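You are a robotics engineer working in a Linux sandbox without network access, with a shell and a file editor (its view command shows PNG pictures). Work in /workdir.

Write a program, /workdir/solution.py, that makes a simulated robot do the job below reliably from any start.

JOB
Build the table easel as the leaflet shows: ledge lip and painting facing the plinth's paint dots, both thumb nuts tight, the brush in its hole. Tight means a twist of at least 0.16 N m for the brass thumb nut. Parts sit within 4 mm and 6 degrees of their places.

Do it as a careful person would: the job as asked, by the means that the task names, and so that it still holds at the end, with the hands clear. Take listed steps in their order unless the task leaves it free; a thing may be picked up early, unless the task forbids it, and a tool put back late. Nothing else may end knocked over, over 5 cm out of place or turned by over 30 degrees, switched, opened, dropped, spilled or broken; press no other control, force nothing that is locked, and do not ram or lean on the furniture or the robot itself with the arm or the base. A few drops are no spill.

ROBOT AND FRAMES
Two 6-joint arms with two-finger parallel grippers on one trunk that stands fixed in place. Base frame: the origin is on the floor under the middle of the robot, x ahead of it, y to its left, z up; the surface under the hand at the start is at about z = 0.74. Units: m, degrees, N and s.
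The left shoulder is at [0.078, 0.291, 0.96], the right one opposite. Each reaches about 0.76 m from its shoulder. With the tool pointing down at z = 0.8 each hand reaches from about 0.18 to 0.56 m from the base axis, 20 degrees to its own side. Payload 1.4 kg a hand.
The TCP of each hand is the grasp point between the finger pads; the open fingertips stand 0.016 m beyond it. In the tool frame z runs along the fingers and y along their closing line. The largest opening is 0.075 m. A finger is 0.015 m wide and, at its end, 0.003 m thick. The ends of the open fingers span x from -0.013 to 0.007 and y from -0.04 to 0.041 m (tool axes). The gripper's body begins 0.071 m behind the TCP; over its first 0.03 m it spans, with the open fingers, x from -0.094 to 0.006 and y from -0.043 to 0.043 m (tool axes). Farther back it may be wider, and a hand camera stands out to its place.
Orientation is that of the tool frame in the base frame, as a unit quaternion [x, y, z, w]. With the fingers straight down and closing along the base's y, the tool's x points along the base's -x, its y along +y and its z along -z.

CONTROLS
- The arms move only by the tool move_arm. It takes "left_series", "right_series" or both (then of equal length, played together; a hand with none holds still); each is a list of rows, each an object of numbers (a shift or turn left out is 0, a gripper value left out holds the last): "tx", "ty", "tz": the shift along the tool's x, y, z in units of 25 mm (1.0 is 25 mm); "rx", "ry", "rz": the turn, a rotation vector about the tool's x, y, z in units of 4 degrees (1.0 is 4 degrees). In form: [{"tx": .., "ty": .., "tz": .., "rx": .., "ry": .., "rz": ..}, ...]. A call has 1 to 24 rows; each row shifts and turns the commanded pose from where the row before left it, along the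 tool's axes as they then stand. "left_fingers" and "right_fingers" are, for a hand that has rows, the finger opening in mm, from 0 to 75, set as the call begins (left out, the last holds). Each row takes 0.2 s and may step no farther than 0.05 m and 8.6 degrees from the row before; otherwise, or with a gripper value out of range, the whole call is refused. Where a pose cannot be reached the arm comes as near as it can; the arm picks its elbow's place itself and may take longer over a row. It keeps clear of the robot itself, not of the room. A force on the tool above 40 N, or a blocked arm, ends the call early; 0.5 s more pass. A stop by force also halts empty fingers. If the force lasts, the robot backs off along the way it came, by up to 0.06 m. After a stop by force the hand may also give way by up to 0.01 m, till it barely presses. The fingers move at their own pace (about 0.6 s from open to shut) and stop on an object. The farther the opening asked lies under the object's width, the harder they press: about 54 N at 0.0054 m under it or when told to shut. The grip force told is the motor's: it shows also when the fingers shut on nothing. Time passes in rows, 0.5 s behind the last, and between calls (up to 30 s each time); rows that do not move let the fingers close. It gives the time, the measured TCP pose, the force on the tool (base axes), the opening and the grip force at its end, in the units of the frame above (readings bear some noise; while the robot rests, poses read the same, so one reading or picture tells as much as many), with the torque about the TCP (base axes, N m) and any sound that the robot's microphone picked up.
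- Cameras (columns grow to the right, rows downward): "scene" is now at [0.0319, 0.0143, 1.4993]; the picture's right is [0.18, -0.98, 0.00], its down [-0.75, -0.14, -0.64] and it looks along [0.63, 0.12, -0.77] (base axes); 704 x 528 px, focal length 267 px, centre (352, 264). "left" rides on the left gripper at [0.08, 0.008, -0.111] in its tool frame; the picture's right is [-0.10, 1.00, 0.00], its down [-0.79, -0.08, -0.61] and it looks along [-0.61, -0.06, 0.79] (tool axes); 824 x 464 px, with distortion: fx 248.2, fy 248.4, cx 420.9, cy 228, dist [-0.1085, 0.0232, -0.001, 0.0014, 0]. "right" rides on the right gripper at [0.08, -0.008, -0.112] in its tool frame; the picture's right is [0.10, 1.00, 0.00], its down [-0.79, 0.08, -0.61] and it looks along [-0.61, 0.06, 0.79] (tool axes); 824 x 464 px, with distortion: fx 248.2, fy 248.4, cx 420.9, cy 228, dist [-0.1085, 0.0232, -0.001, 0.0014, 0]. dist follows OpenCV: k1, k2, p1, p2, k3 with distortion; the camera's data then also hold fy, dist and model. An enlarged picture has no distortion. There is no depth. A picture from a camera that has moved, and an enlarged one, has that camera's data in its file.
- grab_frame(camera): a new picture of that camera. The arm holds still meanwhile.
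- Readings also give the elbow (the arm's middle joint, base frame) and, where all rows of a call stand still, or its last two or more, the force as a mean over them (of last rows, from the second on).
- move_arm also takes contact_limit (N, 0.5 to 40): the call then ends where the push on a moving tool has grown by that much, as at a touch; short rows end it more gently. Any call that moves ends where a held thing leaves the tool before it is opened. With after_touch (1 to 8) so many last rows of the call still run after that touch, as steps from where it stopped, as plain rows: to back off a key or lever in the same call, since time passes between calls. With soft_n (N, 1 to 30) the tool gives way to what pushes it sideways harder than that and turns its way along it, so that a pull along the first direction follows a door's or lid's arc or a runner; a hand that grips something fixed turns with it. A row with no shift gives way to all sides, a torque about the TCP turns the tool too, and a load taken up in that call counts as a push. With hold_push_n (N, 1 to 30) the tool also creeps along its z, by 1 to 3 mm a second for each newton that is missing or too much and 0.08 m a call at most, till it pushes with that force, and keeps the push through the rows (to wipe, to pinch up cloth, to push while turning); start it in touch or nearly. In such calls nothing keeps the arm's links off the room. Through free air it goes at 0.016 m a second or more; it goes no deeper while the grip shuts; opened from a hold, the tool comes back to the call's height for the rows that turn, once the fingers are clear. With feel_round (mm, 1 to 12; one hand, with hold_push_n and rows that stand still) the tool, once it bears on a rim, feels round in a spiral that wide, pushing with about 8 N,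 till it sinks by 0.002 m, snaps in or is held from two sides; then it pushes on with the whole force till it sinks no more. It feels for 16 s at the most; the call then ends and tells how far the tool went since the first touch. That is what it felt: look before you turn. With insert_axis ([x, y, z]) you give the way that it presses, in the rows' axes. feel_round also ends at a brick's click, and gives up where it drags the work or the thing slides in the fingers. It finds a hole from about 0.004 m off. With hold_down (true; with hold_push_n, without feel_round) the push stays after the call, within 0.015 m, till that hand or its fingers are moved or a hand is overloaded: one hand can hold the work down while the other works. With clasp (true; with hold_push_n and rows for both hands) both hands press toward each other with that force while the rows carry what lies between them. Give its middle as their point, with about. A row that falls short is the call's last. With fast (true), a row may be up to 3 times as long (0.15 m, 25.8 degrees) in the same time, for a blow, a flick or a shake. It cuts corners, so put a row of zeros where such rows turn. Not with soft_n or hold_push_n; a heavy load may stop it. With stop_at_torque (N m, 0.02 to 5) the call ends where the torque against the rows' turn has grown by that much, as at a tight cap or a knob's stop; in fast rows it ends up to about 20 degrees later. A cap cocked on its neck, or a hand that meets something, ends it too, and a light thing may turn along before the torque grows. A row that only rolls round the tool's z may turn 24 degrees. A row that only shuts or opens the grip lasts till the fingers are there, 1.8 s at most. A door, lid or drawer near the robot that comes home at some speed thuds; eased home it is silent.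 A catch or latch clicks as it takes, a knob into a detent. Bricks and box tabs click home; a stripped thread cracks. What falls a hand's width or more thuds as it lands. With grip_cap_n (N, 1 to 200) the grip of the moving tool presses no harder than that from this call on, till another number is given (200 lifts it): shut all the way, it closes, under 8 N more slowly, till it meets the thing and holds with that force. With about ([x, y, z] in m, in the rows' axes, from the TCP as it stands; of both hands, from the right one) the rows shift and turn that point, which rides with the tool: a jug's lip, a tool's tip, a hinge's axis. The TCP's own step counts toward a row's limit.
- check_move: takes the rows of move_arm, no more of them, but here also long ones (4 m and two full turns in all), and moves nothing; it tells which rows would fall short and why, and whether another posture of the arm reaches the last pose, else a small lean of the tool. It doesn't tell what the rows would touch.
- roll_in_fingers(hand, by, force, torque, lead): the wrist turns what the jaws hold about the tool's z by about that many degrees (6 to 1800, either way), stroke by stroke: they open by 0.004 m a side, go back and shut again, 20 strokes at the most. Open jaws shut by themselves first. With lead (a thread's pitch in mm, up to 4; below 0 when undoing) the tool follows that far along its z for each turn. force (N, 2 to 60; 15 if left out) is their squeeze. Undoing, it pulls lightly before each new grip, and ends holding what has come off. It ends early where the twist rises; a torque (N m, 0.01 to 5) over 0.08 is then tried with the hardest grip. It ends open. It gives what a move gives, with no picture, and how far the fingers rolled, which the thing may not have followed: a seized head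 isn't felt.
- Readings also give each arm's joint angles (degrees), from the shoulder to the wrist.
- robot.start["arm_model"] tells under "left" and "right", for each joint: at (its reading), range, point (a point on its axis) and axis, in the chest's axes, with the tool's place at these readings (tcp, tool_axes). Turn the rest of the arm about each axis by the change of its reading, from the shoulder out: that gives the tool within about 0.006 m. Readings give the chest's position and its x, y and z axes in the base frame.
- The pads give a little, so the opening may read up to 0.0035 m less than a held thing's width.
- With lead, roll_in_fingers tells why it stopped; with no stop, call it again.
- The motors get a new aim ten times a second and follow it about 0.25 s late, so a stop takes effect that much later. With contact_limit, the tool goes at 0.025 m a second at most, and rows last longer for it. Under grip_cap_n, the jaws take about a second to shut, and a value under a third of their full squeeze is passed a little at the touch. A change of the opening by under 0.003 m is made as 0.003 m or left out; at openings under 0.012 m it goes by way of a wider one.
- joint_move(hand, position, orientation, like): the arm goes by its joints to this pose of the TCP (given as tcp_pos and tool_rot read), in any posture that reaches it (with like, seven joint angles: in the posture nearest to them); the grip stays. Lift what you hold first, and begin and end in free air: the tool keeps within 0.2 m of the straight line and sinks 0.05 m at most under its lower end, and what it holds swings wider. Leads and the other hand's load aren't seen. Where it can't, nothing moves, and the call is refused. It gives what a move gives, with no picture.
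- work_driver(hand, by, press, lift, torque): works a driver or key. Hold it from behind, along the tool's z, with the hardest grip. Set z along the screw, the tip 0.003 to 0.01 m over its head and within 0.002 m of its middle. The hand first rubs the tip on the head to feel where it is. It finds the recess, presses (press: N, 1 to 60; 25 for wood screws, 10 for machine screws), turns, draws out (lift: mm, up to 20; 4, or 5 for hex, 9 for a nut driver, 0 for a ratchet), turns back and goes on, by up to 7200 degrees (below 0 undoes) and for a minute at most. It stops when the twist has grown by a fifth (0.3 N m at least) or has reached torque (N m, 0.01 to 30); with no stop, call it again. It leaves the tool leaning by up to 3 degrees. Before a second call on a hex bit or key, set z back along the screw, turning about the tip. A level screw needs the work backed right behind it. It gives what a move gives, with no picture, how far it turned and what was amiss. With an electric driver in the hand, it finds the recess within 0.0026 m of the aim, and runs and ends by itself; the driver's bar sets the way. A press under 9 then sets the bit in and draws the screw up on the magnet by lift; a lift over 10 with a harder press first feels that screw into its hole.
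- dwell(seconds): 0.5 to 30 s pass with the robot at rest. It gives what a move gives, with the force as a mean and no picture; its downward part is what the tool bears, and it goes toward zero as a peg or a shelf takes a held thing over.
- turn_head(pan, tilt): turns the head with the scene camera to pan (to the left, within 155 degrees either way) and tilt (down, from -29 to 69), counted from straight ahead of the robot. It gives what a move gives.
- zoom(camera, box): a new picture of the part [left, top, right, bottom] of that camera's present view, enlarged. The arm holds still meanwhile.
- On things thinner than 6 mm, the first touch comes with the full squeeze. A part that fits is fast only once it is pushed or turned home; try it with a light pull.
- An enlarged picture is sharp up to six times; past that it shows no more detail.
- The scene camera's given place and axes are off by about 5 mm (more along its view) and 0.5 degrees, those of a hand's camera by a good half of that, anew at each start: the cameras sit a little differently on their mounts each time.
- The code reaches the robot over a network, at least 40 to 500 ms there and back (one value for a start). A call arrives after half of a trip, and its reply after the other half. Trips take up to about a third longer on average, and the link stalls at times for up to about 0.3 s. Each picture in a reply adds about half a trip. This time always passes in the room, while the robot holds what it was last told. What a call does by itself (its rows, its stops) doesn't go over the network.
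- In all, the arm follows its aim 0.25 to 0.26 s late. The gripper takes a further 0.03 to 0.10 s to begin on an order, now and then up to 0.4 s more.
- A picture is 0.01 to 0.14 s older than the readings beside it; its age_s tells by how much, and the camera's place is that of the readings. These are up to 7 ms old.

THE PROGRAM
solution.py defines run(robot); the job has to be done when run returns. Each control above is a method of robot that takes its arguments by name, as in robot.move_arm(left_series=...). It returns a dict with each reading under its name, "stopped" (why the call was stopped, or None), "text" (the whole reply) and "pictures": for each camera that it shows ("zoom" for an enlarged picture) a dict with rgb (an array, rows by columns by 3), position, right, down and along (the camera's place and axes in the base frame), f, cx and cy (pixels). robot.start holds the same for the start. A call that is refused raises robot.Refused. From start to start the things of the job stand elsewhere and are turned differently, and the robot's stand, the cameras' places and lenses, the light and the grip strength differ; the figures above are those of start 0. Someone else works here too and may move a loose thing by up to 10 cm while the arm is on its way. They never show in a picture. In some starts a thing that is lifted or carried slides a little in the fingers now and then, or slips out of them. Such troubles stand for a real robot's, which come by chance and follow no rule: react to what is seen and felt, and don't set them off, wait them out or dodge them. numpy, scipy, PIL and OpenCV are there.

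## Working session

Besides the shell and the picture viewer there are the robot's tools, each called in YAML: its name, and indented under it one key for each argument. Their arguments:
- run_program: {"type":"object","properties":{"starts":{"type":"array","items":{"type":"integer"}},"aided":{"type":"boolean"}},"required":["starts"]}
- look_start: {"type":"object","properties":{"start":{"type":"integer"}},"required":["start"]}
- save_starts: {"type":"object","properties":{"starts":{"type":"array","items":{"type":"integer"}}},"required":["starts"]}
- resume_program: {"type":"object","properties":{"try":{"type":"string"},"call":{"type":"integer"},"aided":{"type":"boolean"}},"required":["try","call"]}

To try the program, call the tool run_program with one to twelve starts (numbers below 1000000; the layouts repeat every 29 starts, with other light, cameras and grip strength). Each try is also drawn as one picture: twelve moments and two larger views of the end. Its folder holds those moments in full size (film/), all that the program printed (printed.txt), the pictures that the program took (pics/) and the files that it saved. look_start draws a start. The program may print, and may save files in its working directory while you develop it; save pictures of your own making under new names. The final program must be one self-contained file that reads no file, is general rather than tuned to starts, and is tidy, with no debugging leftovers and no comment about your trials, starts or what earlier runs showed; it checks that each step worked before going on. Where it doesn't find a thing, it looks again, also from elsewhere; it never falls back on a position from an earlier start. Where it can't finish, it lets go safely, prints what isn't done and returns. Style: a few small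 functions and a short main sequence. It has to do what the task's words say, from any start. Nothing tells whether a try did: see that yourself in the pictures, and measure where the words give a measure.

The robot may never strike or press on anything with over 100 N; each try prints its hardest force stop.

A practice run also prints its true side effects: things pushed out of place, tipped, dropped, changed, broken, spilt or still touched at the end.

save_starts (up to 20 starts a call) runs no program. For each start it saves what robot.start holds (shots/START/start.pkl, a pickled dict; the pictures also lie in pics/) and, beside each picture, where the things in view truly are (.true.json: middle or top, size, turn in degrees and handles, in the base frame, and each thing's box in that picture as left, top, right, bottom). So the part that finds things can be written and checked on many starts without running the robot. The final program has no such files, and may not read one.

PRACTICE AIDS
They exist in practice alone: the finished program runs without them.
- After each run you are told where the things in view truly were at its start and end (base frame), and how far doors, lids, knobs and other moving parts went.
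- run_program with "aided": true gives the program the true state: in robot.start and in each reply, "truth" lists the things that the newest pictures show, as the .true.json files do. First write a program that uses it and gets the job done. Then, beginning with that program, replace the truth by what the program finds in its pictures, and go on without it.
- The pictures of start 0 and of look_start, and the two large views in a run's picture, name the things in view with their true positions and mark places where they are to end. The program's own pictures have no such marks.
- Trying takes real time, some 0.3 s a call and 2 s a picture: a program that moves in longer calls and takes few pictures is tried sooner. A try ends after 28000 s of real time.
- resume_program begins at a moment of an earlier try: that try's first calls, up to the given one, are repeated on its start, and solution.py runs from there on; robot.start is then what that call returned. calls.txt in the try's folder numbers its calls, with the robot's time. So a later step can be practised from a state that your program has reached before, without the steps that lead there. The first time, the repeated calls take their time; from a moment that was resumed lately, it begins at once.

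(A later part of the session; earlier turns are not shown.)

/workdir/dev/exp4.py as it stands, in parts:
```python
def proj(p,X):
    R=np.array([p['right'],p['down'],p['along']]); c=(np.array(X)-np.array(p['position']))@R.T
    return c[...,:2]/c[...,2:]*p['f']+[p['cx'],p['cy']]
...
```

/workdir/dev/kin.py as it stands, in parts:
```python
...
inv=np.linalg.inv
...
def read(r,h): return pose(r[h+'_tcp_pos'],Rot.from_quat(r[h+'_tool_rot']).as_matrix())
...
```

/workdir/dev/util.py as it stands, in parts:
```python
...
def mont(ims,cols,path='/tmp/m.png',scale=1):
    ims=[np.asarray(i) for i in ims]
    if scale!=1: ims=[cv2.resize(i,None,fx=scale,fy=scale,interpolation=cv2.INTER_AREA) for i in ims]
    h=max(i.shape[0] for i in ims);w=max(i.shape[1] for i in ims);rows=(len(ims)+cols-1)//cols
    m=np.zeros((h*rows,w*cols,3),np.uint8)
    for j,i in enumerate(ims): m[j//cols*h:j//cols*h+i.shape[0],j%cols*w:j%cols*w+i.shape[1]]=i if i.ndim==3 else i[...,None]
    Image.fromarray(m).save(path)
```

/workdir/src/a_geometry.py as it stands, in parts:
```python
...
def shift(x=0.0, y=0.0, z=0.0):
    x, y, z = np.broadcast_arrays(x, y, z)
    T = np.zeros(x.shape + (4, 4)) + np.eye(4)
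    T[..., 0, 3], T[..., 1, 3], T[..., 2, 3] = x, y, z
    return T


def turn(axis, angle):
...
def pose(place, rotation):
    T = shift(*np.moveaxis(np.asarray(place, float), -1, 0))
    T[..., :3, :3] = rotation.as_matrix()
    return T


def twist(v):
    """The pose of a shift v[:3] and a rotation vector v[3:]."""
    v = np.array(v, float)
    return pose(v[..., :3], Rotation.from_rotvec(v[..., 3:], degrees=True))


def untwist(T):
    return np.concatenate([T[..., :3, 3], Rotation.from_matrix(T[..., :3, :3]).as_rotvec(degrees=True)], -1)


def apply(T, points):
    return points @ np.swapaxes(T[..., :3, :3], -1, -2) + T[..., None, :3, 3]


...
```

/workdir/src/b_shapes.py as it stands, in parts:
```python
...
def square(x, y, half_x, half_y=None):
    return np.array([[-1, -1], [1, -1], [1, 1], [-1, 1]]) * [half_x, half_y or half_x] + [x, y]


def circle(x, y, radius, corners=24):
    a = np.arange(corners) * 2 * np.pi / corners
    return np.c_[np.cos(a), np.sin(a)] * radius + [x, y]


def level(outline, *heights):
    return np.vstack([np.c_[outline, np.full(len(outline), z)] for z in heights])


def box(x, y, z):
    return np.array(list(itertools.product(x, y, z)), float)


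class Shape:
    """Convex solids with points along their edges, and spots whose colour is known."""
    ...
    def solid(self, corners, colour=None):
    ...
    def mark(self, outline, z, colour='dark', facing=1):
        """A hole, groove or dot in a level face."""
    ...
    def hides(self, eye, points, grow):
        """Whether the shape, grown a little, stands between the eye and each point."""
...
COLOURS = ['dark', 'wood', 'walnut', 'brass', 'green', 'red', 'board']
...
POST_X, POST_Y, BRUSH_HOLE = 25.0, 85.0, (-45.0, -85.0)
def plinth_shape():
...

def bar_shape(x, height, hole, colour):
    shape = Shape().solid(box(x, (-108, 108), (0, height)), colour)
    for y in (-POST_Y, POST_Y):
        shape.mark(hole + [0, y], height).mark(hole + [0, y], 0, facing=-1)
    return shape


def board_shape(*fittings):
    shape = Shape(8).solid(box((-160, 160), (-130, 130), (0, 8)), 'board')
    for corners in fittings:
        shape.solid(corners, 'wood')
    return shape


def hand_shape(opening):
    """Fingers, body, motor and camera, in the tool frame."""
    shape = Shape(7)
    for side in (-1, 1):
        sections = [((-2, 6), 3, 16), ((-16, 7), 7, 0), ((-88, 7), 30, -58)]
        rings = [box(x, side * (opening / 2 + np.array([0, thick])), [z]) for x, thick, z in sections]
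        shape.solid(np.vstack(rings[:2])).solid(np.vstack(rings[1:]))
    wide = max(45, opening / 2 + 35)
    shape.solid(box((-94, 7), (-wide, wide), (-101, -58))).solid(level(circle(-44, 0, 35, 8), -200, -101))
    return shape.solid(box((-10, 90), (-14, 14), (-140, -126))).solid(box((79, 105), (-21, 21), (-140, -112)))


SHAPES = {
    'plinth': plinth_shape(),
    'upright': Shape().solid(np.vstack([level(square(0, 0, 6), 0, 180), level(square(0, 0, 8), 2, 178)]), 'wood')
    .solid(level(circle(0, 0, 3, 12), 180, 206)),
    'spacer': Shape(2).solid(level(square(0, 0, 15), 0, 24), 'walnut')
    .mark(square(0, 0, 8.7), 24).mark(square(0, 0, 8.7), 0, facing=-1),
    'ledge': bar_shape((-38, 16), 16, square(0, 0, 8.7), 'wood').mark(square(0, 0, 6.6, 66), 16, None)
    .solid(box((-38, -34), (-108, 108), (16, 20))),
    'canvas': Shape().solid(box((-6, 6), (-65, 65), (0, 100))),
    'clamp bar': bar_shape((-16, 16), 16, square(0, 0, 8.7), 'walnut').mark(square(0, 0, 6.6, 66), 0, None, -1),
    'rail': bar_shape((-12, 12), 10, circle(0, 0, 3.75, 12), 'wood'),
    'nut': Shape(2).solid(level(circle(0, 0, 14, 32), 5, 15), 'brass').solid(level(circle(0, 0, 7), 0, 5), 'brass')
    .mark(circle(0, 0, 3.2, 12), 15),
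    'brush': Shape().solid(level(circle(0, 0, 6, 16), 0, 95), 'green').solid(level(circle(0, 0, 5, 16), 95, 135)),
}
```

View /tmp/m.png

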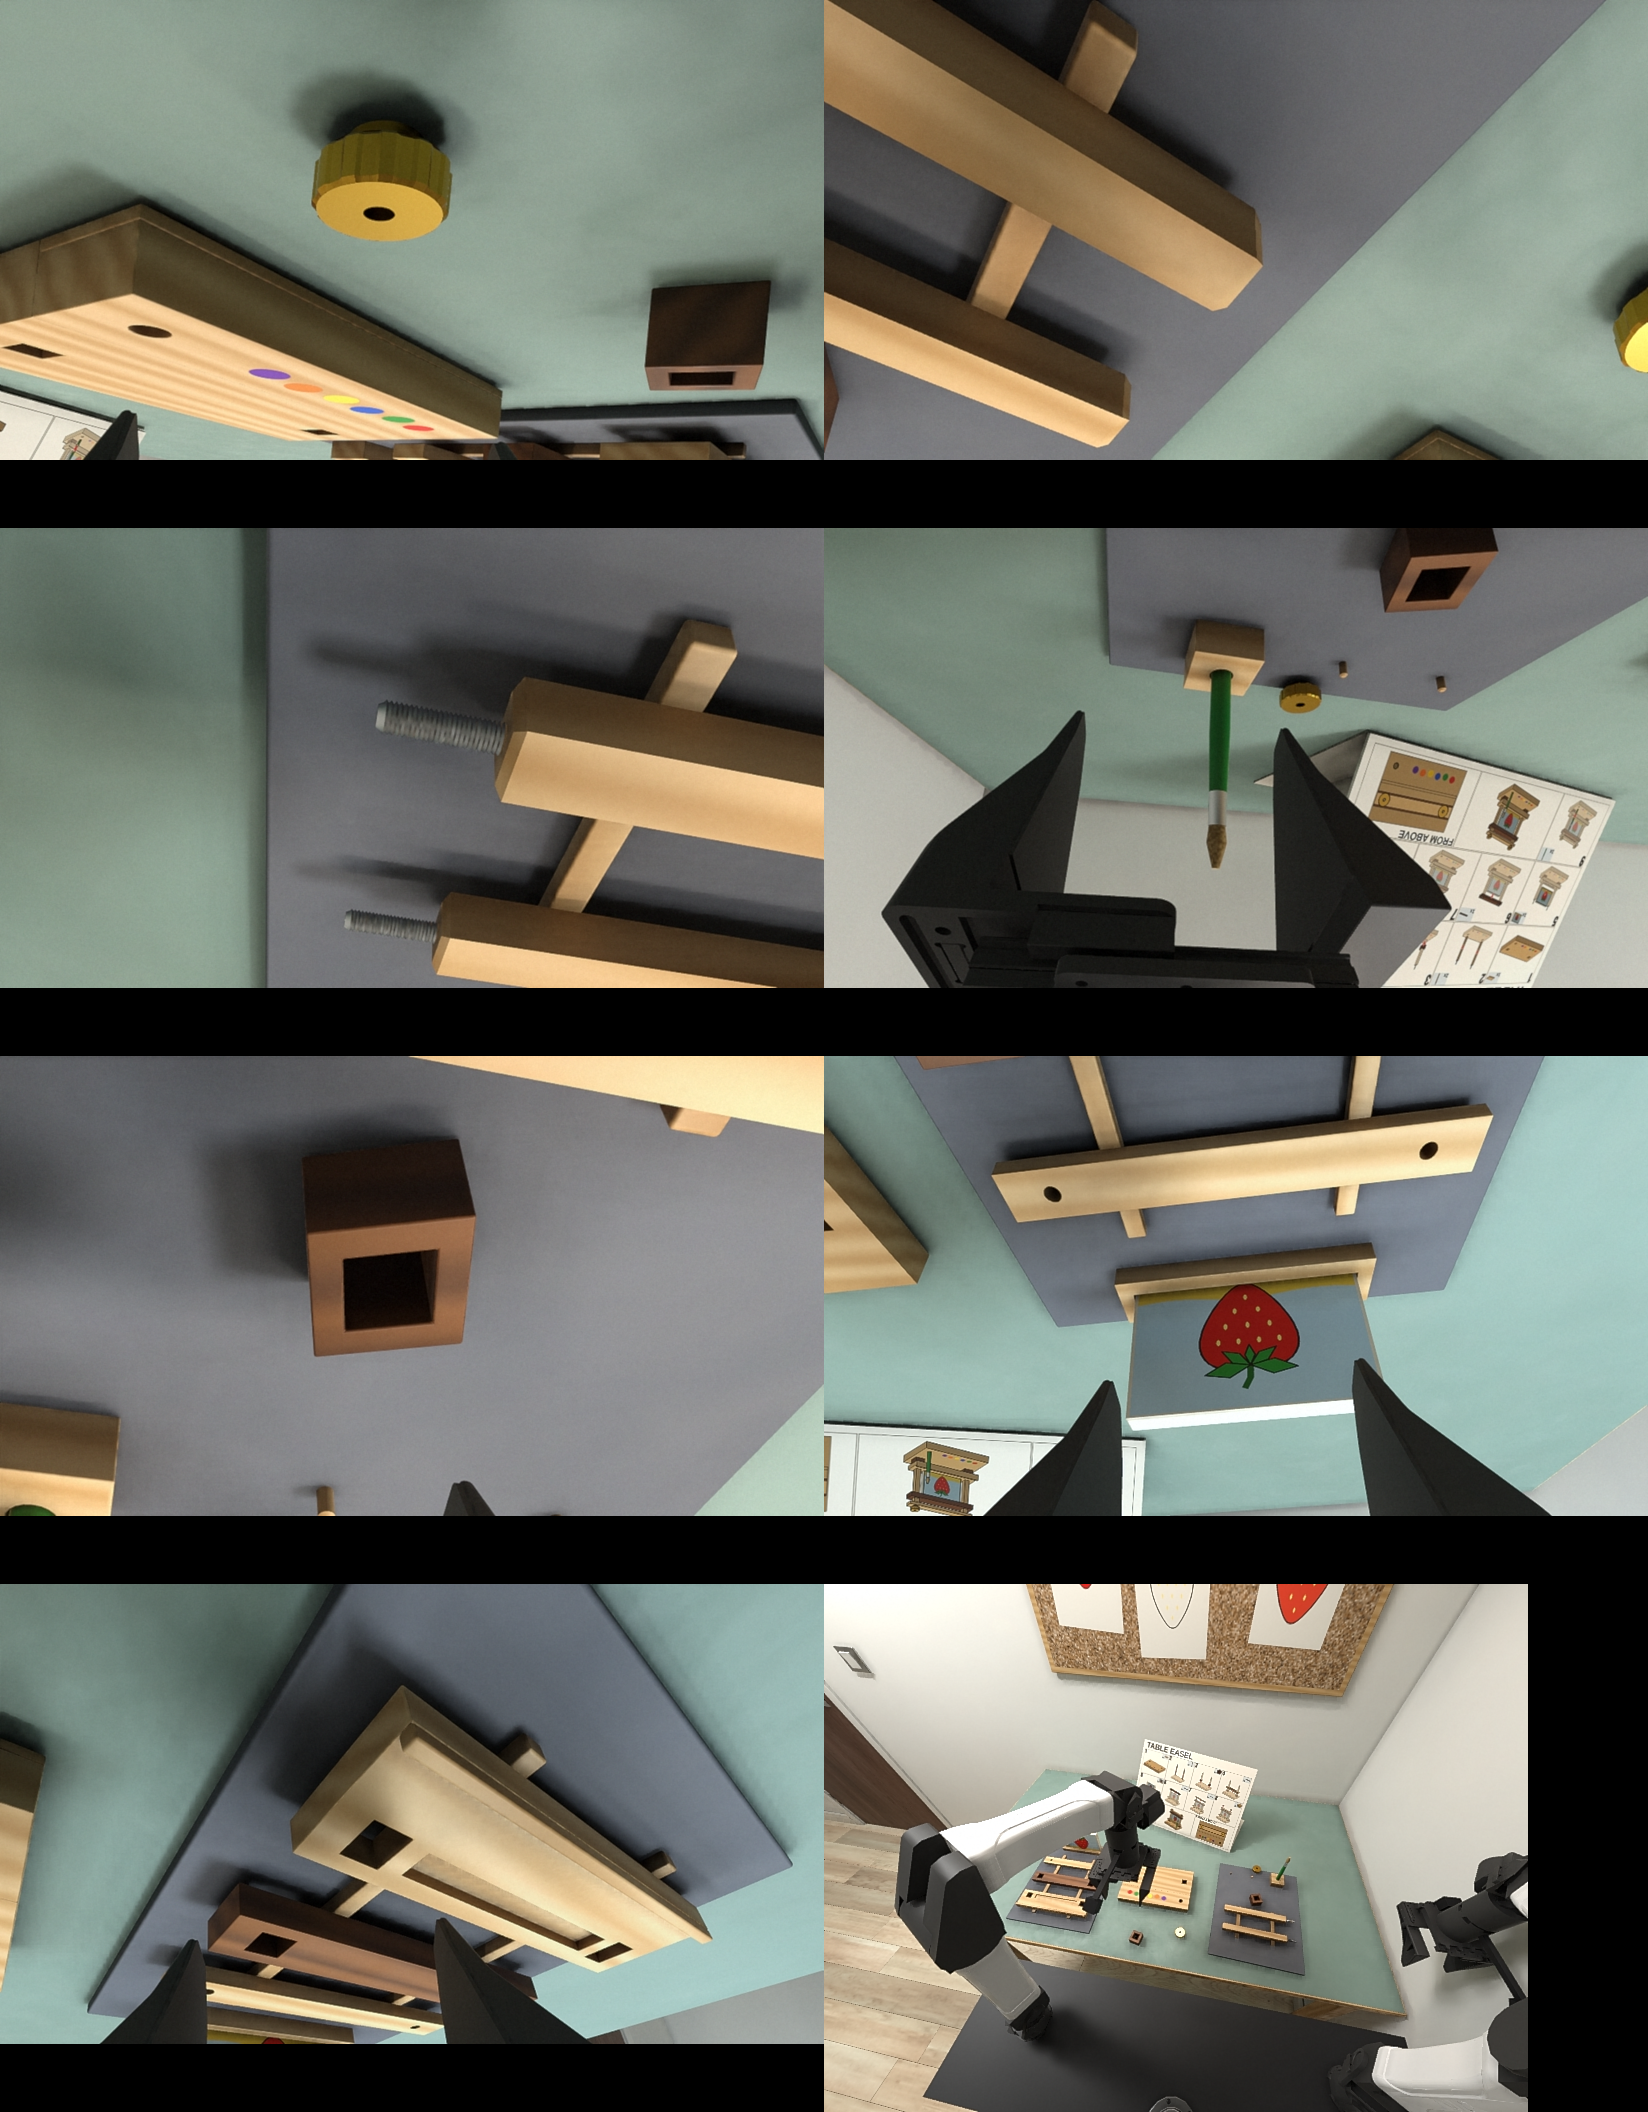

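```bash
cd /workdir/src; python3 - <<'E'
s=open('b_shapes.py').read()
i=s.index("def bar_shape")
s=s[:i]+'''def bar_shape(x, height, hole, colour):
    shape = Shape().solid(box(x, (-108, 108), (-height / 2, height / 2)), colour)
    for y in (-POST_Y, POST_Y):
        shape.mark(hole + [0, y], height / 2).mark(hole + [0, y], -height / 2, facing=-1)
    return shape


def board_shape(*fittings):
    shape = Shape(6).solid(box((-160, 160), (-130, 130), (0, 8)), 'board')
    for corners in fittings:
        shape.solid(corners, 'wood')
    return shape


def lathe(shape, colour, *profile, corners=16):
    """Adds a round solid, given as pairs of height and radius."""
    return shape.solid(np.vstack([level(circle(0, 0, r, corners), z) for z, r in profile]), colour)


def hand_shape(opening):
    """Fingers, body, motor and camera, in the tool frame."""
    shape = Shape(7)
    for side in (-1, 1):
        sections = [((-2, 6), 3, 16), ((-16, 7), 7, 0), ((-88, 7), 30, -58)]
        rings = [box(x, side * (opening / 2 + np.array([0, thick])), [z]) for x, thick, z in sections]
        shape.solid(np.vstack(rings[:2])).solid(np.vstack(rings[1:]))
    wide = max(45, opening / 2 + 35)
    shape.solid(box((-94, 7), (-wide, wide), (-101, -58))).solid(level(circle(-44, 0, 35, 8), -200, -101))
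    return shape.solid(box((-10, 90), (-14, 14), (-140, -126))).solid(box((79, 105), (-21, 21), (-140, -112)))


SHAPES = {
    'plinth': plinth_shape(),
    'upright': lathe(Shape().solid(np.vstack([level(square(0, 0, 6), -103, 81), level(square(0, 0, 8), -101, 79)]),
                                   'wood'), None, (81, 3), (103, 3)),
    'spacer': Shape(2).solid(level(square(0, 0, 15), -12, 12), 'walnut')
    .mark(square(0, 0, 8.7), 12).mark(square(0, 0, 8.7), -12, facing=-1),
    'ledge': bar_shape((-38, 16), 16, square(0, 0, 8.7), 'wood').mark(square(0, 0, 6.6, 66), 8, None)
    .solid(box((-38, -34), (-108, 108), (8, 12))),
    'canvas': Shape().solid(box((-6, 6), (-65, 65), (-50, 50))),
    'clamp bar': bar_shape((-16, 16), 16, square(0, 0, 8.7), 'walnut').mark(square(0, 0, 6.6, 66), -8, None, -1),
    'rail': bar_shape((-12, 12), 10, circle(0, 0, 3.75, 12), 'wood'),
    'nut': lathe(lathe(Shape(2), 'brass', (-2.5, 13.7), (6.3, 13.7), (7.5, 12.7), corners=24),
                 'brass', (-7.5, 8), (-2.5, 8)).mark(circle(0, 0, 3.1, 12), 7.5),
    'brush': lathe(lathe(Shape(4), 'green', (-67.5, 6), (0, 6), (25, 5)), None, (25, 5), (48, 4.5), (67.5, 2)),
    'bar board': board_shape(box((-130, 70), (-60, -50), (8, 16)), box((-130, 70), (50, 60), (8, 16)),
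                             box((118, 144), (-75, 75), (8, 20))),
    'upright board': board_shape(box((-100, 0), (-50, -40), (8, 16)), box((-100, 0), (50, 60), (8, 16)),
                                 box((100, 140), (-80, -40), (8, 30))),
}


'''
open('b_shapes.py','w').write(s)
E
cat > c_vision.py <<'E'
# ---------------------------------------------------------------- pictures

def ramp(value, low, high):
    return np.clip((value - low) / (high - low), 0, 1)


def colour_maps(rgb):
    """How well each pixel agrees with each of the COLOURS."""
    r, g, b = np.moveaxis(np.log(cv2.GaussianBlur(rgb.astype(np.float32), (0, 0), 0.7) + 6), -1, 0)
    bright = np.exp(np.maximum(r, g))
    return [ramp(bright, 80, 45),
            ramp(r - b, 0.0, 0.15) * ramp(r - g, 0.36, 0.26) * ramp(g - b, 0.9, 0.65) * ramp(r - g, -0.08, -0.02)
            * ramp(bright, 50, 90),
            ramp(r - g, 0.15, 0.28) * ramp(r - g, 0.9, 0.7) * ramp(g - b, 0.6, 0.42) * ramp(bright, 20, 35),
            ramp(g - b, 0.5, 0.75) * ramp(r - g, -0.15, -0.05) * ramp(r - g, 0.5, 0.35),
            ramp(g - r, 0.35, 0.6) * ramp(g - b, 0.15, 0.35),
            ramp(r - g, 0.6, 0.9) * ramp(g - b, 0.5, 0.3),
            ramp(b - g, -0.06, 0.0) * ramp(abs(r - g), 0.2, 0.12) * ramp(bright, 40, 60) * ramp(bright, 245, 225)]


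class View:
    """A picture, prepared for matching shapes against it. Poses here are in the camera's frame."""

    def __init__(self, picture, camera):
        self.camera, rgb = camera, np.ascontiguousarray(picture['rgb'])
        self.focal = np.array([picture['f'], picture.get('fy', picture['f'])])
        self.centre, self.size = np.array([picture['cx'], picture['cy']]), np.array(rgb.shape[1::-1])
        self.distortion = picture.get('dist')
        self.lab = cv2.GaussianBlur(cv2.cvtColor(rgb, cv2.COLOR_RGB2LAB).astype(np.float32), (0, 0), 0.7)
        gx, gy = (cv2.Sobel(self.lab, -1, i, 1 - i, scale=1 / 8) for i in (1, 0))
        xx, yy, xy = (np.einsum('ijk,ijk->ij', a, b) for a, b in ((gx, gx), (gy, gy), (gx, gy)))
        strength = xx + yy + 6 ** 2
        self.maps = [np.dstack([(yy - xx) / strength, -2 * xy / strength, *colour_maps(rgb)])]
        for _ in range(5):
            self.maps.append(cv2.pyrDown(self.maps[-1]) * np.float32([1.5] * 2 + [1] * len(COLOURS)))

    def pixels(self, points):
        depth = np.maximum(points[..., 2], 1)
        x, y = points[..., 0] / depth, points[..., 1] / depth
        if self.distortion is not None:
            k1, k2, p1, p2 = self.distortion[:4]
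            r = x * x + y * y
            gain = 1 + k1 * r + k2 * r * r
            x, y = x * gain + 2 * p1 * x * y + p2 * (r + 2 * x * x), y * gain + p1 * (r + 2 * y * y) + 2 * p2 * x * y
        return np.stack([x, y], -1) * self.focal + self.centre

    def holds(self, pixels, border=3):
        return ((pixels > border) & (pixels < self.size - 1 - border)).all(-1)

    def sample(self, pixels, channel, blur=0):
        maps = self.maps[blur]
        x, y = (np.clip(pixels[..., i] / 2 ** blur + 0.5, 0, maps.shape[1 - i] - 1).astype(int) for i in (0, 1))
        return maps[y, x, channel] * self.holds(pixels, 0)

    def outline(self, edges, T):
        """Where the edge points fall, and which way the edges run there."""
        pixels = self.pixels(apply(T, edges[:, 0]))
        along = self.pixels(apply(T, edges[:, 0] + 0.1 * edges[:, 1])) - pixels
        return pixels, along / (norm(along, axis=-1, keepdims=True) + 1e-9)

    def colour_score(self, spots, colours, T, blur=0):
        seen, score = facing(spots[:, 0], spots[:, 1], T), 0
        found = self.sample(self.pixels(apply(T, spots[:, 0])), colours + 2, blur) * seen
        for colour in set(colours):
            own = colours == colour
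            score = score + found[..., own].sum(-1) / (seen[..., own].sum(-1) + 0.1) / len(set(colours))
        return score

    def edge_score(self, edges, T, blur):
        (pixels, along), seen = self.outline(edges, T), showing(edges, T)
        x, y = along[..., 0], along[..., 1]
        agreement = self.sample(pixels, 0, blur) * (x * x - y * y) + self.sample(pixels, 1, blur) * 2 * x * y
        return (agreement * seen).sum(-1) / (seen.sum(-1) + 1)

    def misses(self, edges, T, window):
        """How far each edge point lies off the nearest edge in the picture, and how a twist of T changes that."""
        pixels, along = self.outline(edges, T)
        across, steps = along[:, ::-1] * [1, -1], np.arange(-window - 1, window + 1.1, 0.5)
        nudged = self.pixels(apply(T @ twist(np.eye(6) * 0.01), edges[:, 0]))
        slopes = ((nudged - pixels) * across).sum(-1).T / 0.01
        profile = 0
        for side in (-1, 0, 1):
            grid = np.float32((pixels + side * along)[:, None] + steps[:, None] * across[:, None])
            profile = profile + cv2.remap(self.lab, grid, None, cv2.INTER_CUBIC, borderMode=cv2.BORDER_REPLICATE) / 3
        contrast = norm(profile[:, 2:] - profile[:, :-2], axis=-1)
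        before, here, after, steps = contrast[:, :-2], contrast[:, 1:-1], contrast[:, 2:], steps[2:-2]
        merit = here ** 0.5 * (here >= before) * (here > after) * (here > 2.5) / (1 + (steps / window) ** 2)
        best = np.arange(len(edges)), merit.argmax(1)
        peak = steps[best[1]] + 0.25 * (before - after)[best] / ((before - 2 * here + after)[best] - 1e-6)
        return np.where(merit[best] > 0, peak, 99), slopes


def facing(points, normals, T):
    eye = inv(T)[..., :3, 3]
    return eye @ normals.T > (points * normals).sum(-1)


def showing(edges, T):
    """Edges that show: creases on a face toward the camera, and the outline of round bodies."""
    one, other = (facing(edges[:, 0], edges[:, i], T) for i in (2, 3))
    bend = (edges[:, 2] * edges[:, 3]).sum(-1)
    return (one ^ other) | one & other & ((bend < 0.8) | (bend > 0.9999))


def some(items, count):
    return items[np.linspace(0, len(items) - 1, min(count, len(items))).astype(int)]


def fit(view, shape, T, spread, in_sight):
    """Fits the shape near T. Gives its pose, that pose's covariance and a score from 0 to 1."""
    def visible(T):
        edges = shape.edges[showing(shape.edges, T)]
        return some(edges[in_sight(T, edges[:, 0])], 400)

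    edges, middle, cloud = visible(T), np.zeros(6), spread
    if len(edges) < 15:
        return T, spread, 0
    slopes = view.misses(edges, T, 1)[1]
    spots = some(np.flatnonzero(in_sight(T, shape.spots[:, 0])), 60)
    edges = some(shape.edges[in_sight(T, shape.edges[:, 0], False)], 600)
    edges = some(edges[showing(edges, T @ twist(rng.multivariate_normal(middle, spread, 8))).any(0)], 130)
    for _ in range(14):
        width = np.sqrt(np.mean((slopes @ cloud * slopes).sum(1)))
        if width < 0.8:
            break
        blur, tries = int(np.clip(np.log2(width) - 0.3, 0, 5)), rng.multivariate_normal(middle, cloud, 200)
        poses = T @ twist(tries)
        scores = view.edge_score(edges, poses, blur) - 0.004 * (tries @ inv(spread) * tries).sum(1)
        scores += 0.5 * view.colour_score(shape.spots[spots], shape.spot_colours[spots], poses, max(blur - 1, 0))
        best = tries[np.argsort(-scores)[:16]]
        middle, cloud = best[:8].mean(0), 0.35 * cloud + 0.65 * np.cov(best.T)
    start, T, prior = T, T @ twist(middle), inv(spread) / 4
    for window in (4, 3, 2, 1.5):
        edges = visible(T) if window > 2 else edges
        if len(edges) < 15:
            return T, spread, 0
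        (misses, slopes), step, back = view.misses(edges, T, window), np.zeros(6), untwist(inv(T) @ start)
        for _ in range(4):
            weights = 1 / (1 + ((misses - slopes @ step) / (window / 3)) ** 2) ** 2
            information = slopes.T * weights @ slopes * min(2, 100 / len(edges))
            pull = slopes.T @ (weights * misses) * min(2, 100 / len(edges))
            step = np.linalg.solve(information + prior, pull + prior @ back)
        T = T @ twist(step)
    hits = abs(misses - slopes @ step) < 0.8
    expected = inv(np.linalg.cholesky(slopes.T @ slopes + 20 * prior + 1e-6 * np.eye(6)))
    weakest = np.linalg.eigvalsh(expected @ (slopes.T * hits @ slopes + 20 * prior) @ expected.T)[0]
    return T, inv(information + 1e-5 * np.eye(6)), (hits.mean() + weakest) / 2


E
cd ../dev; cat > off.py <<'E'
from util import *
import time
for f in sorted(glob.glob('/workdir/src/[a-f]_*.py')): exec(compile(open(f).read(),f,'exec'))
def campose(p): return pose(np.array(p['position'])*1000,Rotation.from_matrix(np.array([p['right'],p['down'],p['along']]).T))
KIND={'easel plinth':'plinth','easel upright':'upright','square spacer':'spacer','easel ledge':'ledge','painted canvas':'canvas','grooved clamp bar':'clamp bar','top rail':'rail','brass thumb nut':'nut','chubby brush':'brush','ledge board':'bar board','upright board':'upright board'}
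def truth(ts):
    out=[]
    for t in ts:
        k=KIND.get(t['name'])
        if not k: continue
        c=np.array(t['centre'])*1000;T=shift(*c)@turn('z',t['yaw']+90)
        if k=='plinth': T=T@shift(z=13)
        if k=='ledge': T=T@shift(11,0,-2)
        if 'board' in k: T[2,3]=740
        if k=='upright': T=T@turn('x',90)
        out.append((k,T,t))
    return out
def draw(im,view,shape,T,col=(255,0,255),s=1):
    e=shape.edges[showing(shape.edges,T)];e=e[~shape.hides(inv(T)[:3,3],e[:,0],-.3)]
    for x,y in (view.pixels(apply(T,e[:,0]))+.5)*s-.5:
        if abs(x)+abs(y)<9999: cv2.circle(im,(int(x*16),int(y*16)),10,col,-1,cv2.LINE_AA,4)
def sight(view,shape):
    def f(T,pts,own=True):
        ok=view.holds(view.pixels(apply(T,pts)))
        return ok&~shape.hides(inv(T)[:3,3],pts,-.3) if own else ok
    return f
E
cat > v4.py <<'E'
from off import *
ims=[];cols={}
for s in (2,3,5,6,7,8,11,13,14,15,18,19):
    L=pickle.load(open(f'../runs/007_start{s}/log.pkl','rb'));line=''
    S=pickle.load(open(f'../shots/{s}/start.pkl','rb'))
    tr=truth(L['truth2']);tr+=[t for t in truth(L['truth']) if not any(norm(t[1]-u[1])<3 for u in tr)]
    t0=time.time()
    V=[View(p,None) for p in L['tiles']];I=[p['rgb'].copy() for p in L['tiles']];C=campose(L['scene'])
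    for k,T,t in tr:
        Z=inv(C)@T;sh=SHAPES[k]
        i=np.argmax([v.holds(v.pixels(apply(Z,sh.edges[:,0])),20).mean() for v in V])
        A=np.kron(np.eye(2),T[:3,:3].T);sp=A@np.diag(np.array([8,8,2,2,2,3.])**2)@A.T
        Zf,N,q=fit(V[i],sh,Z,sp,sight(V[i],sh));draw(I[i],V[i],sh,Zf)
        line+=' %s %.2f'%(k[:5],q)
        if q>.5 and len(sh.spots):
            ok=facing(sh.spots[:,0],sh.spots[:,1],Zf)&sight(V[i],sh)(Zf,sh.spots[:,0]);u=V[i].pixels(apply(Zf,sh.spots[ok,0])).round().astype(int)
            for c,px,n in zip(sh.spot_colours[ok],L['tiles'][i]['rgb'][u[:,1],u[:,0]],sh.spots[ok,1]): cols.setdefault((COLOURS[c],bool((T[:3,:3]@n)[2]>.7)),[]).append(px)
    print(s,'%.1fs'%(time.time()-t0),line)
    if s==3: mont(I[:3]+I[3:],3)
for k,v in sorted(cols.items()):
    v=np.array(v,float);l=np.log(v+6);print(k,len(v),'br',np.percentile(v[:,:2].max(1)+6,[3,15,50,85,97]),'r-g',np.percentile(l[:,0]-l[:,1],[3,15,50,85,97]),'g-b',np.percentile(l[:,1]-l[:,2],[3,15,50,85,97]))
E
python3 v4.py
```

```text
2 0.9s  uprig 0.14 space 0.88 uprig 0.18 space 0.97 ledge 0.47 canva 0.76 clamp 0.92 rail 0.97 brush 0.58 nut 0.67 nut 0.71 bar b 0.58 uprig 0.67
3 0.9s  uprig 0.78 space 0.98 uprig 0.78 space 0.84 ledge 0.37 canva 0.86 clamp 1.00 rail 0.98 brush 0.67 nut 0.71 nut 0.67 uprig 0.80 bar b 0.42 plint 0.81
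5 0.7s  uprig 0.81 space 0.95 uprig 0.75 space 0.94 ledge 0.69 canva 0.78 clamp 0.91 rail 0.98 brush 0.47 nut 0.67 nut 0.71 uprig 0.81 bar b 0.45 plint 0.80
6 0.7s  uprig 0.81 space 0.96 uprig 0.77 space 0.71 ledge 0.66 canva 0.75 clamp 0.89 rail 0.96 brush 0.48 nut 0.69 nut 0.40 bar b 0.61 uprig 0.48 plint 0.83
7 0.7s  uprig 0.80 space 0.91 uprig 0.72 space 0.67 ledge 0.46 canva 0.67 clamp 0.91 rail 0.96 brush 0.77 nut 0.68 nut 0.26 bar b 0.41 plint 0.88 uprig 0.64
8 0.7s  uprig 0.71 space 0.83 uprig 0.85 space 0.98 ledge 0.55 canva 0.83 clamp 0.93 rail 1.00 brush 0.49 nut 0.45 nut 0.77 uprig 0.76 bar b 0.58 plint 0.83
11 0.7s  uprig 0.71 space 0.91 uprig 0.48 space 0.97 ledge 0.43 canva 0.76 clamp 0.92 rail 0.96 brush 0.71 nut 0.77 nut 0.72 bar b 0.44 plint 0.73 uprig 0.73
13 0.7s  uprig 0.18 space 0.46 uprig 0.14 space 0.93 ledge 0.69 canva 0.76 clamp 0.99 rail 0.96 brush 0.63 nut 0.66 nut 0.72 uprig 0.58 plint 0.82 bar b 0.46
14 0.8s  uprig 0.10 space 0.98 uprig 0.13 space 0.97 ledge 0.83 canva 0.73 clamp 0.99 rail 0.96 brush 0.67 nut 0.67 nut 0.69 uprig 0.70 bar b 0.54 plint 0.80
15 0.7s  uprig 0.60 space 0.97 uprig 0.71 space 0.93 ledge 0.56 canva 0.62 clamp 0.92 rail 0.96 brush 0.60 nut 0.67 nut 0.71 uprig 0.70 bar b 0.46 plint 0.69
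18 0.7s  uprig 0.82 space 0.54 uprig 0.64 space 0.99 ledge 0.75 canva 0.78 clamp 0.95 rail 0.98 brush 0.58 nut 0.65 nut 0.72 bar b 0.43 uprig 0.61 plint 0.82
19 0.8s  uprig 0.52 space 0.33 uprig 0.33 space 0.96 ledge 0.57 canva 0.82 clamp 0.76 rail 0.95 brush 0.67 nut 0.39 nut 0.76 uprig 0.72 bar b 0.43 plint 0.82
('board', False) 140 br [ 27.17  37.    60.   107.15 160.83] r-g [-0.4  -0.25 -0.13 -0.06  0.  ] g-b [-0.2  -0.15 -0.06  0.    0.06]
('board', True) 3461 br [ 53.8 107.  152.  249.  261. ] r-g [-0.1  -0.04 -0.01  0.11  0.3 ] g-b [-0.14 -0.11 -0.05  0.21  0.34]
('brass', False) 296 br [ 77.85  95.   121.   177.   254.  ] r-g [-0.    0.05  0.12  0.21  0.34] g-b [0.24 0.48 0.84 1.14 1.54]
('brass', True) 340 br [148.17 164.   179.   260.   261.  ] r-g [0.   0.01 0.26 0.31 0.34] g-b [0.   0.72 1.08 1.18 1.23]
('dark', True) 534 br [ 13.    23.    47.    78.   106.01] r-g [0.14 0.33 0.45 0.57 0.74] g-b [0.   0.22 0.54 0.84 1.34]
('green', False) 119 br [ 64.    76.   125.   155.   185.76] r-g [-1.15 -0.97 -0.65 -0.37  0.03] g-b [0.15 0.4  0.76 0.88 1.07]
('green', True) 44 br [176.87 182.   227.   260.55 261.  ] r-g [-0.85 -0.81 -0.68 -0.61 -0.43] g-b [0.48 0.52 0.57 0.64 0.65]
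('red', True) 44 br [248.29 250.45 260.   261.   261.  ] r-g [0.51 0.6  0.76 1.18 1.22] g-b [-0.01  0.02  0.05  0.08  0.1 ]
('walnut', False) 1586 br [ 39.  50.  68.  98. 144.] r-g [0.04 0.2  0.33 0.41 0.49] g-b [0.03 0.11 0.22 0.33 0.44]
('walnut', True) 1230 br [147.87 171.   199.   226.65 261.  ] r-g [0.19 0.23 0.28 0.31 0.37] g-b [0.1  0.15 0.21 0.27 0.35]
('wood', False) 1959 br [ 69.    90.   109.   148.   196.26] r-g [0.08 0.14 0.23 0.3  0.37] g-b [0.16 0.26 0.36 0.44 0.58]
('wood', True) 3961 br [204. 250. 260. 261. 261.] r-g [-0.01  0.    0.02  0.13  0.2 ] g-b [0.   0.09 0.2  0.27 0.33]
```

View /tmp/m.png

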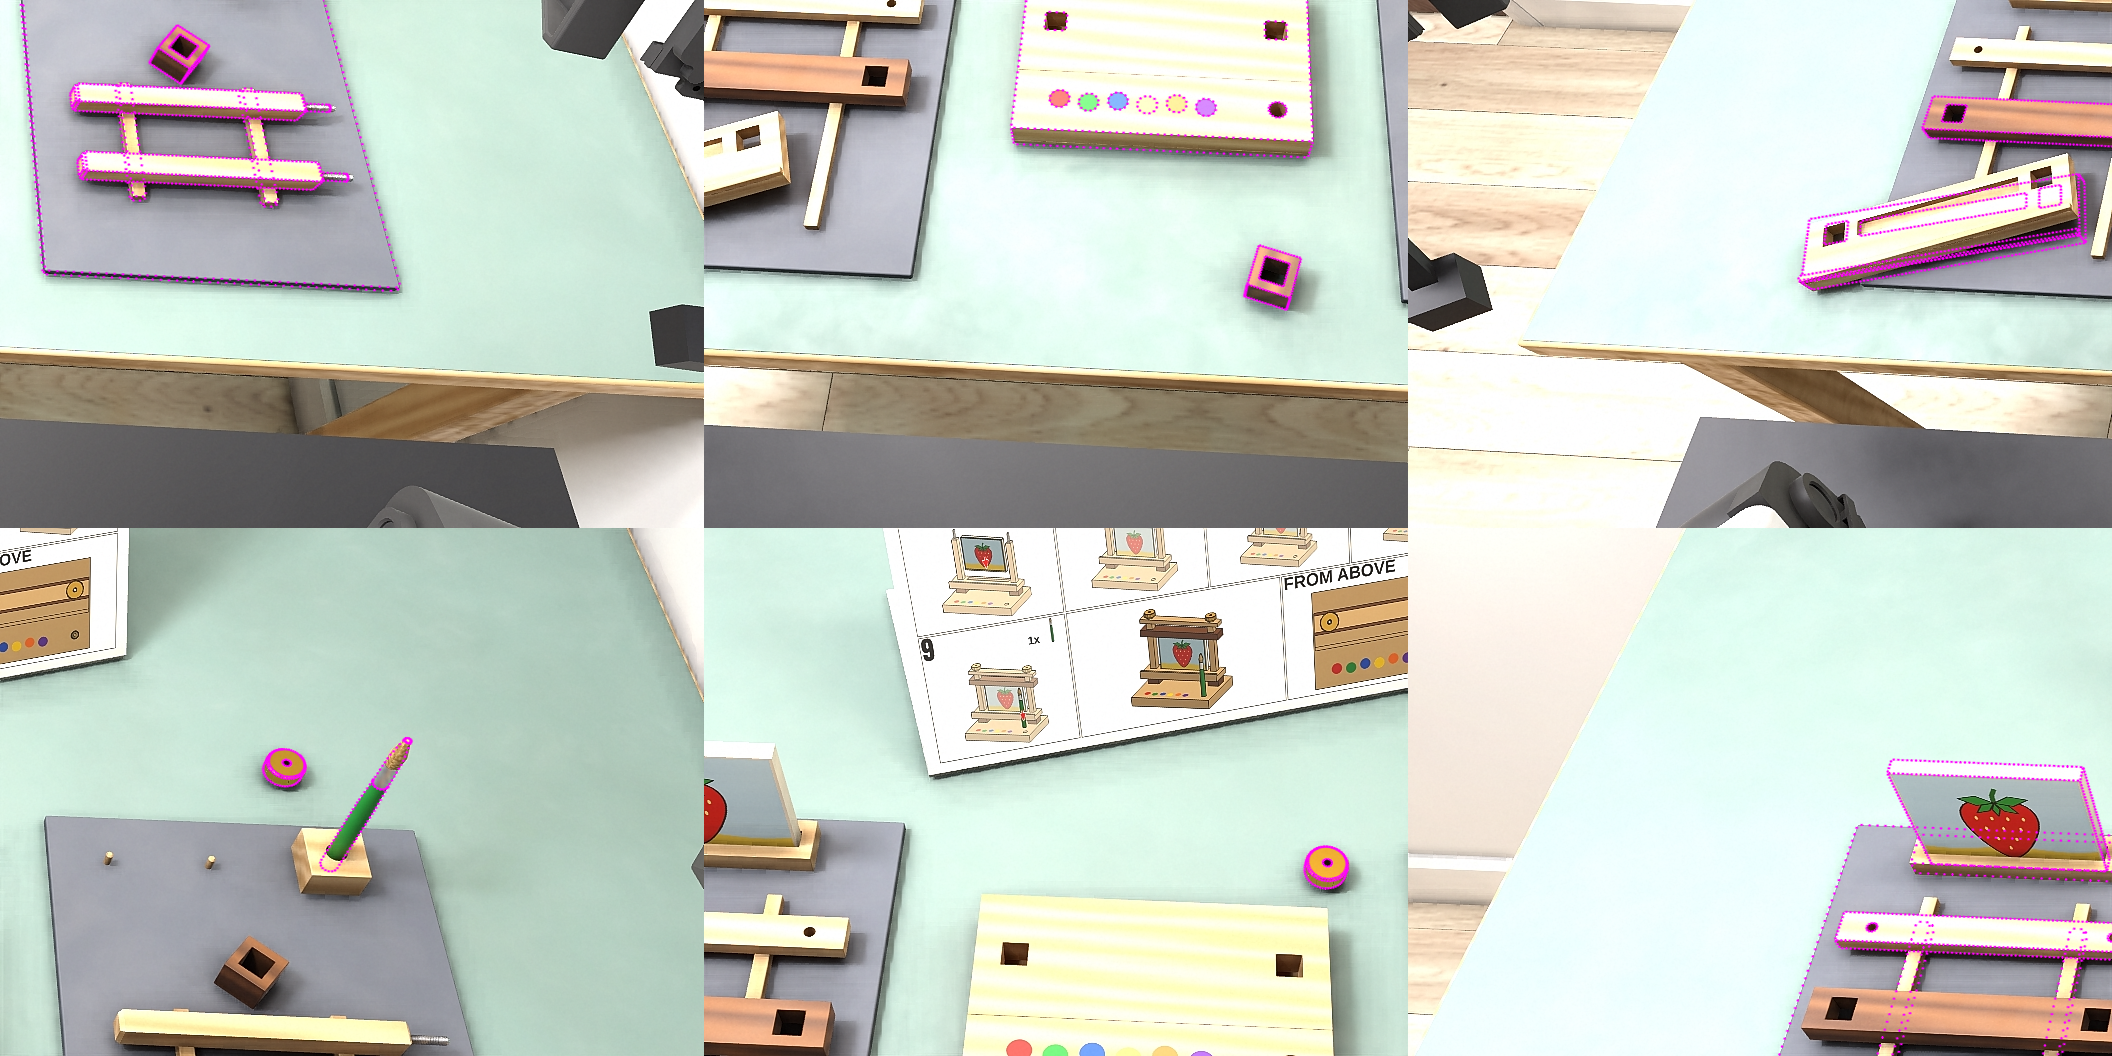

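```bash
cd /workdir/dev; cat > dims.py <<'E'
from off import *
def collect(kind,sig=(8,8,2,2,2,3.)):
    out=[]
    srcs=[]
    for s in (2,3,5,6,7,8,11,13,14,15,18,19):
        L=pickle.load(open(f'../runs/007_start{s}/log.pkl','rb'))
        tr=truth(L['truth2']);tr+=[t for t in truth(L['truth']) if not any(norm(t[1]-u[1])<3 for u in tr)]
        C=campose(L['scene'])
        for k,T,t in tr:
            if k!=kind or t['tilt'] not in(0,90): continue
            for p in L['tiles']+[L['plinth']]:
                u=proj(p,apply(T,SHAPES[k].edges[:,0])/1000)
                if ((u>10)&(u<[694,518])).all(1).mean()>(.55 if 'board' in k else .95): out.append((p,inv(C)@T,T,[(SHAPES[a],inv(T)@b) for a,b,_ in tr if b is not T]))
    return out
def refine(maker,par,data,sig=(8,8,2,2,2,3.),rounds=4,minq=.4,show=None):
    names=list(par);x=np.array([par[n] for n in names],float)
    V=[View(d[0],None) for d in data];Z=[d[1] for d in data]
    for it in range(rounds):
        sh=maker(**dict(zip(names,x)));D=np.array([(maker(**dict(zip(names,x+e*1e-3))).edges[:,0]-sh.edges[:,0])/1e-3 for e in np.eye(len(x))])
        H=np.eye(len(x))*.5;g=np.zeros(len(x));qs=[];ims=[]
        for i,(v,d) in enumerate(zip(V,data)):
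            s0=sight(v,sh)
            def sg(T,pts,own=True):
                ok=s0(T,pts,own)
                for o,R in d[3]: ok&=~o.hides(apply(inv(R),inv(T)[None,:3,3])[0],apply(inv(R),pts),1)
                return ok
            A=np.kron(np.eye(2),d[2][:3,:3].T);sp=A@np.diag(np.array(sig)**2)@A.T
            Z[i],N,q=fit(v,sh,Z[i],sp if it==0 else sp/16,sg);qs.append(q)
            if show and it==rounds-1 and i in show:
                s=2;im=cv2.resize(d[0]['rgb'],None,fx=s,fy=s,interpolation=cv2.INTER_CUBIC);draw(im,v,sh,Z[i],s=s)
                u=v.pixels(apply(Z[i],sh.edges[:,0]))*s;a=np.maximum(u.min(0)-20,0).astype(int);b=(u.max(0)+20).astype(int);ims.append(im[a[1]:b[1],a[0]:b[0]])
            if q<minq: continue
            ok=showing(sh.edges,Z[i])&sg(Z[i],sh.edges[:,0]);e=sh.edges[ok];w=[5,3,2,2,2,2][it]
            m,J=v.misses(e,Z[i],w);px,al=v.outline(e,Z[i]);ac=al[:,::-1]*[1,-1]
            K=((v.pixels(apply(Z[i],e[:,0]+D[:,ok]*.01))-px)*ac).sum(-1).T/.01
            W=1/(1+(m/(w/2))**2)**2;Hp=inv(J.T*W@J+inv(sp));B=K.T*W@J
            H+=K.T*W@K-B@Hp@B.T;g+=K.T@(W*m)-B@Hp@(J.T@(W*m))
        x+=np.linalg.solve(H,g)
    print('q',np.percentile(qs,[10,50,90]),len(qs),{n:round(float(a),2) for n,a in zip(names,x)})
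    return ims
if __name__=='__main__':
    I=[]
    def led(x0,x1,hx,gx,gy,lw,lh,h):
        return bar_shape((x0,x1),h,square(0,0,hx),'wood').mark(square(0,0,gx,gy),h/2,None).solid(box((x0,x0+lw),(-108,108),(h/2,h/2+lh)))
    I+=refine(led,dict(x0=-38.1,x1=16.1,hx=8.7,gx=6.6,gy=66.1,lw=4,lh=4,h=16),collect('ledge'),show=[0,3])
    refine(lambda w,hx,h: bar_shape((-w,w),h,square(0,0,hx),'walnut'),dict(w=16.1,hx=8.7,h=16),collect('clamp bar'))
    refine(lambda w,hx,h: bar_shape((-w,w),h,circle(0,0,hx,12),'wood'),dict(w=12.1,hx=3.75,h=10),collect('rail'))
    refine(lambda hx,h: Shape(2).solid(level(square(0,0,15.1),-h,h),'walnut').mark(square(0,0,hx),h),dict(hx=8.7,h=12),collect('spacer'))
    def up(w,c,c2,top,r,tip): return lathe(Shape().solid(np.vstack([level(square(0,0,w-c),-103,top),level(square(0,0,w),-103+c2,top-c2)]),'wood'),None,(top,r),(tip,r))
    I+=refine(up,dict(w=8,c=2,c2=2,top=81,r=3,tip=103),collect('upright'),show=[0,3])
    def bb(x0,x1,y,w,h,a,b,c,d,t): return Shape(6).solid(box((-160,160),(-130,130),(0,t)),'board').solid(box((x0,x1),(-y-w,-y+w),(t,h))).solid(box((x0,x1),(y-w,y+w),(t,h))).solid(box((a,b),(-c,c),(t,d)))
    I+=refine(bb,dict(x0=-130,x1=88,y=55,w=5,h=16,a=118.1,b=144,c=75.2,d=22,t=8),collect('bar board'),rounds=6,minq=.3,show=[0,3])
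    def ub(x0,x1,y1,y2,w,h,a,b,c,d,e,t): return Shape(6).solid(box((-160,160),(-130,130),(0,t)),'board').solid(box((x0,x1),(y1-w,y1+w),(t,h))).solid(box((x0,x1),(y2-w,y2+w),(t,h))).solid(box((a,b),(c,d),(t,e)))
    I+=refine(ub,dict(x0=-100,x1=0,y1=-45,y2=55,w=5,h=16,a=100,b=140,c=-80,d=-40,e=30,t=8),collect('upright board'),rounds=6,minq=.3,show=[0,3])
    mont(I,4,scale=.55)
E
python3 dims.py
```

```text
q [0.53 0.75 0.84] 9 {'x0': -37.31, 'x1': 16.89, 'hx': 8.79, 'gx': 6.95, 'gy': 66.07, 'lw': 4.64, 'lh': 0.3, 'h': 15.65}
q [0.88 0.94 0.97] 9 {'w': 15.94, 'hx': 8.69, 'h': 15.52}
q [0.96 0.97 0.98] 12 {'w': 11.94, 'hx': 3.62, 'h': 9.82}
q [0.84 0.93 0.97] 29 {'hx': 8.65, 'h': 11.55}
q [0.11 0.73 0.82] 21 {'w': 8.09, 'c': 2.83, 'c2': 1.99, 'top': 80.97, 'r': 3.02, 'tip': 103.0}
q [0.78 0.93 0.95] 11 {'x0': -130.07, 'x1': 86.82, 'y': 55.13, 'w': 4.83, 'h': 15.13, 'a': 115.74, 'b': 139.97, 'c': 75.04, 'd': 20.72, 't': 7.27}
q [0.65 0.78 0.97] 10 {'x0': -99.75, 'x1': 0.31, 'y1': -45.5, 'y2': 54.75, 'w': 4.86, 'h': 13.96, 'a': 100.64, 'b': 140.64, 'c': -80.52, 'd': -40.67, 'e': 28.71, 't': 7.17}
```

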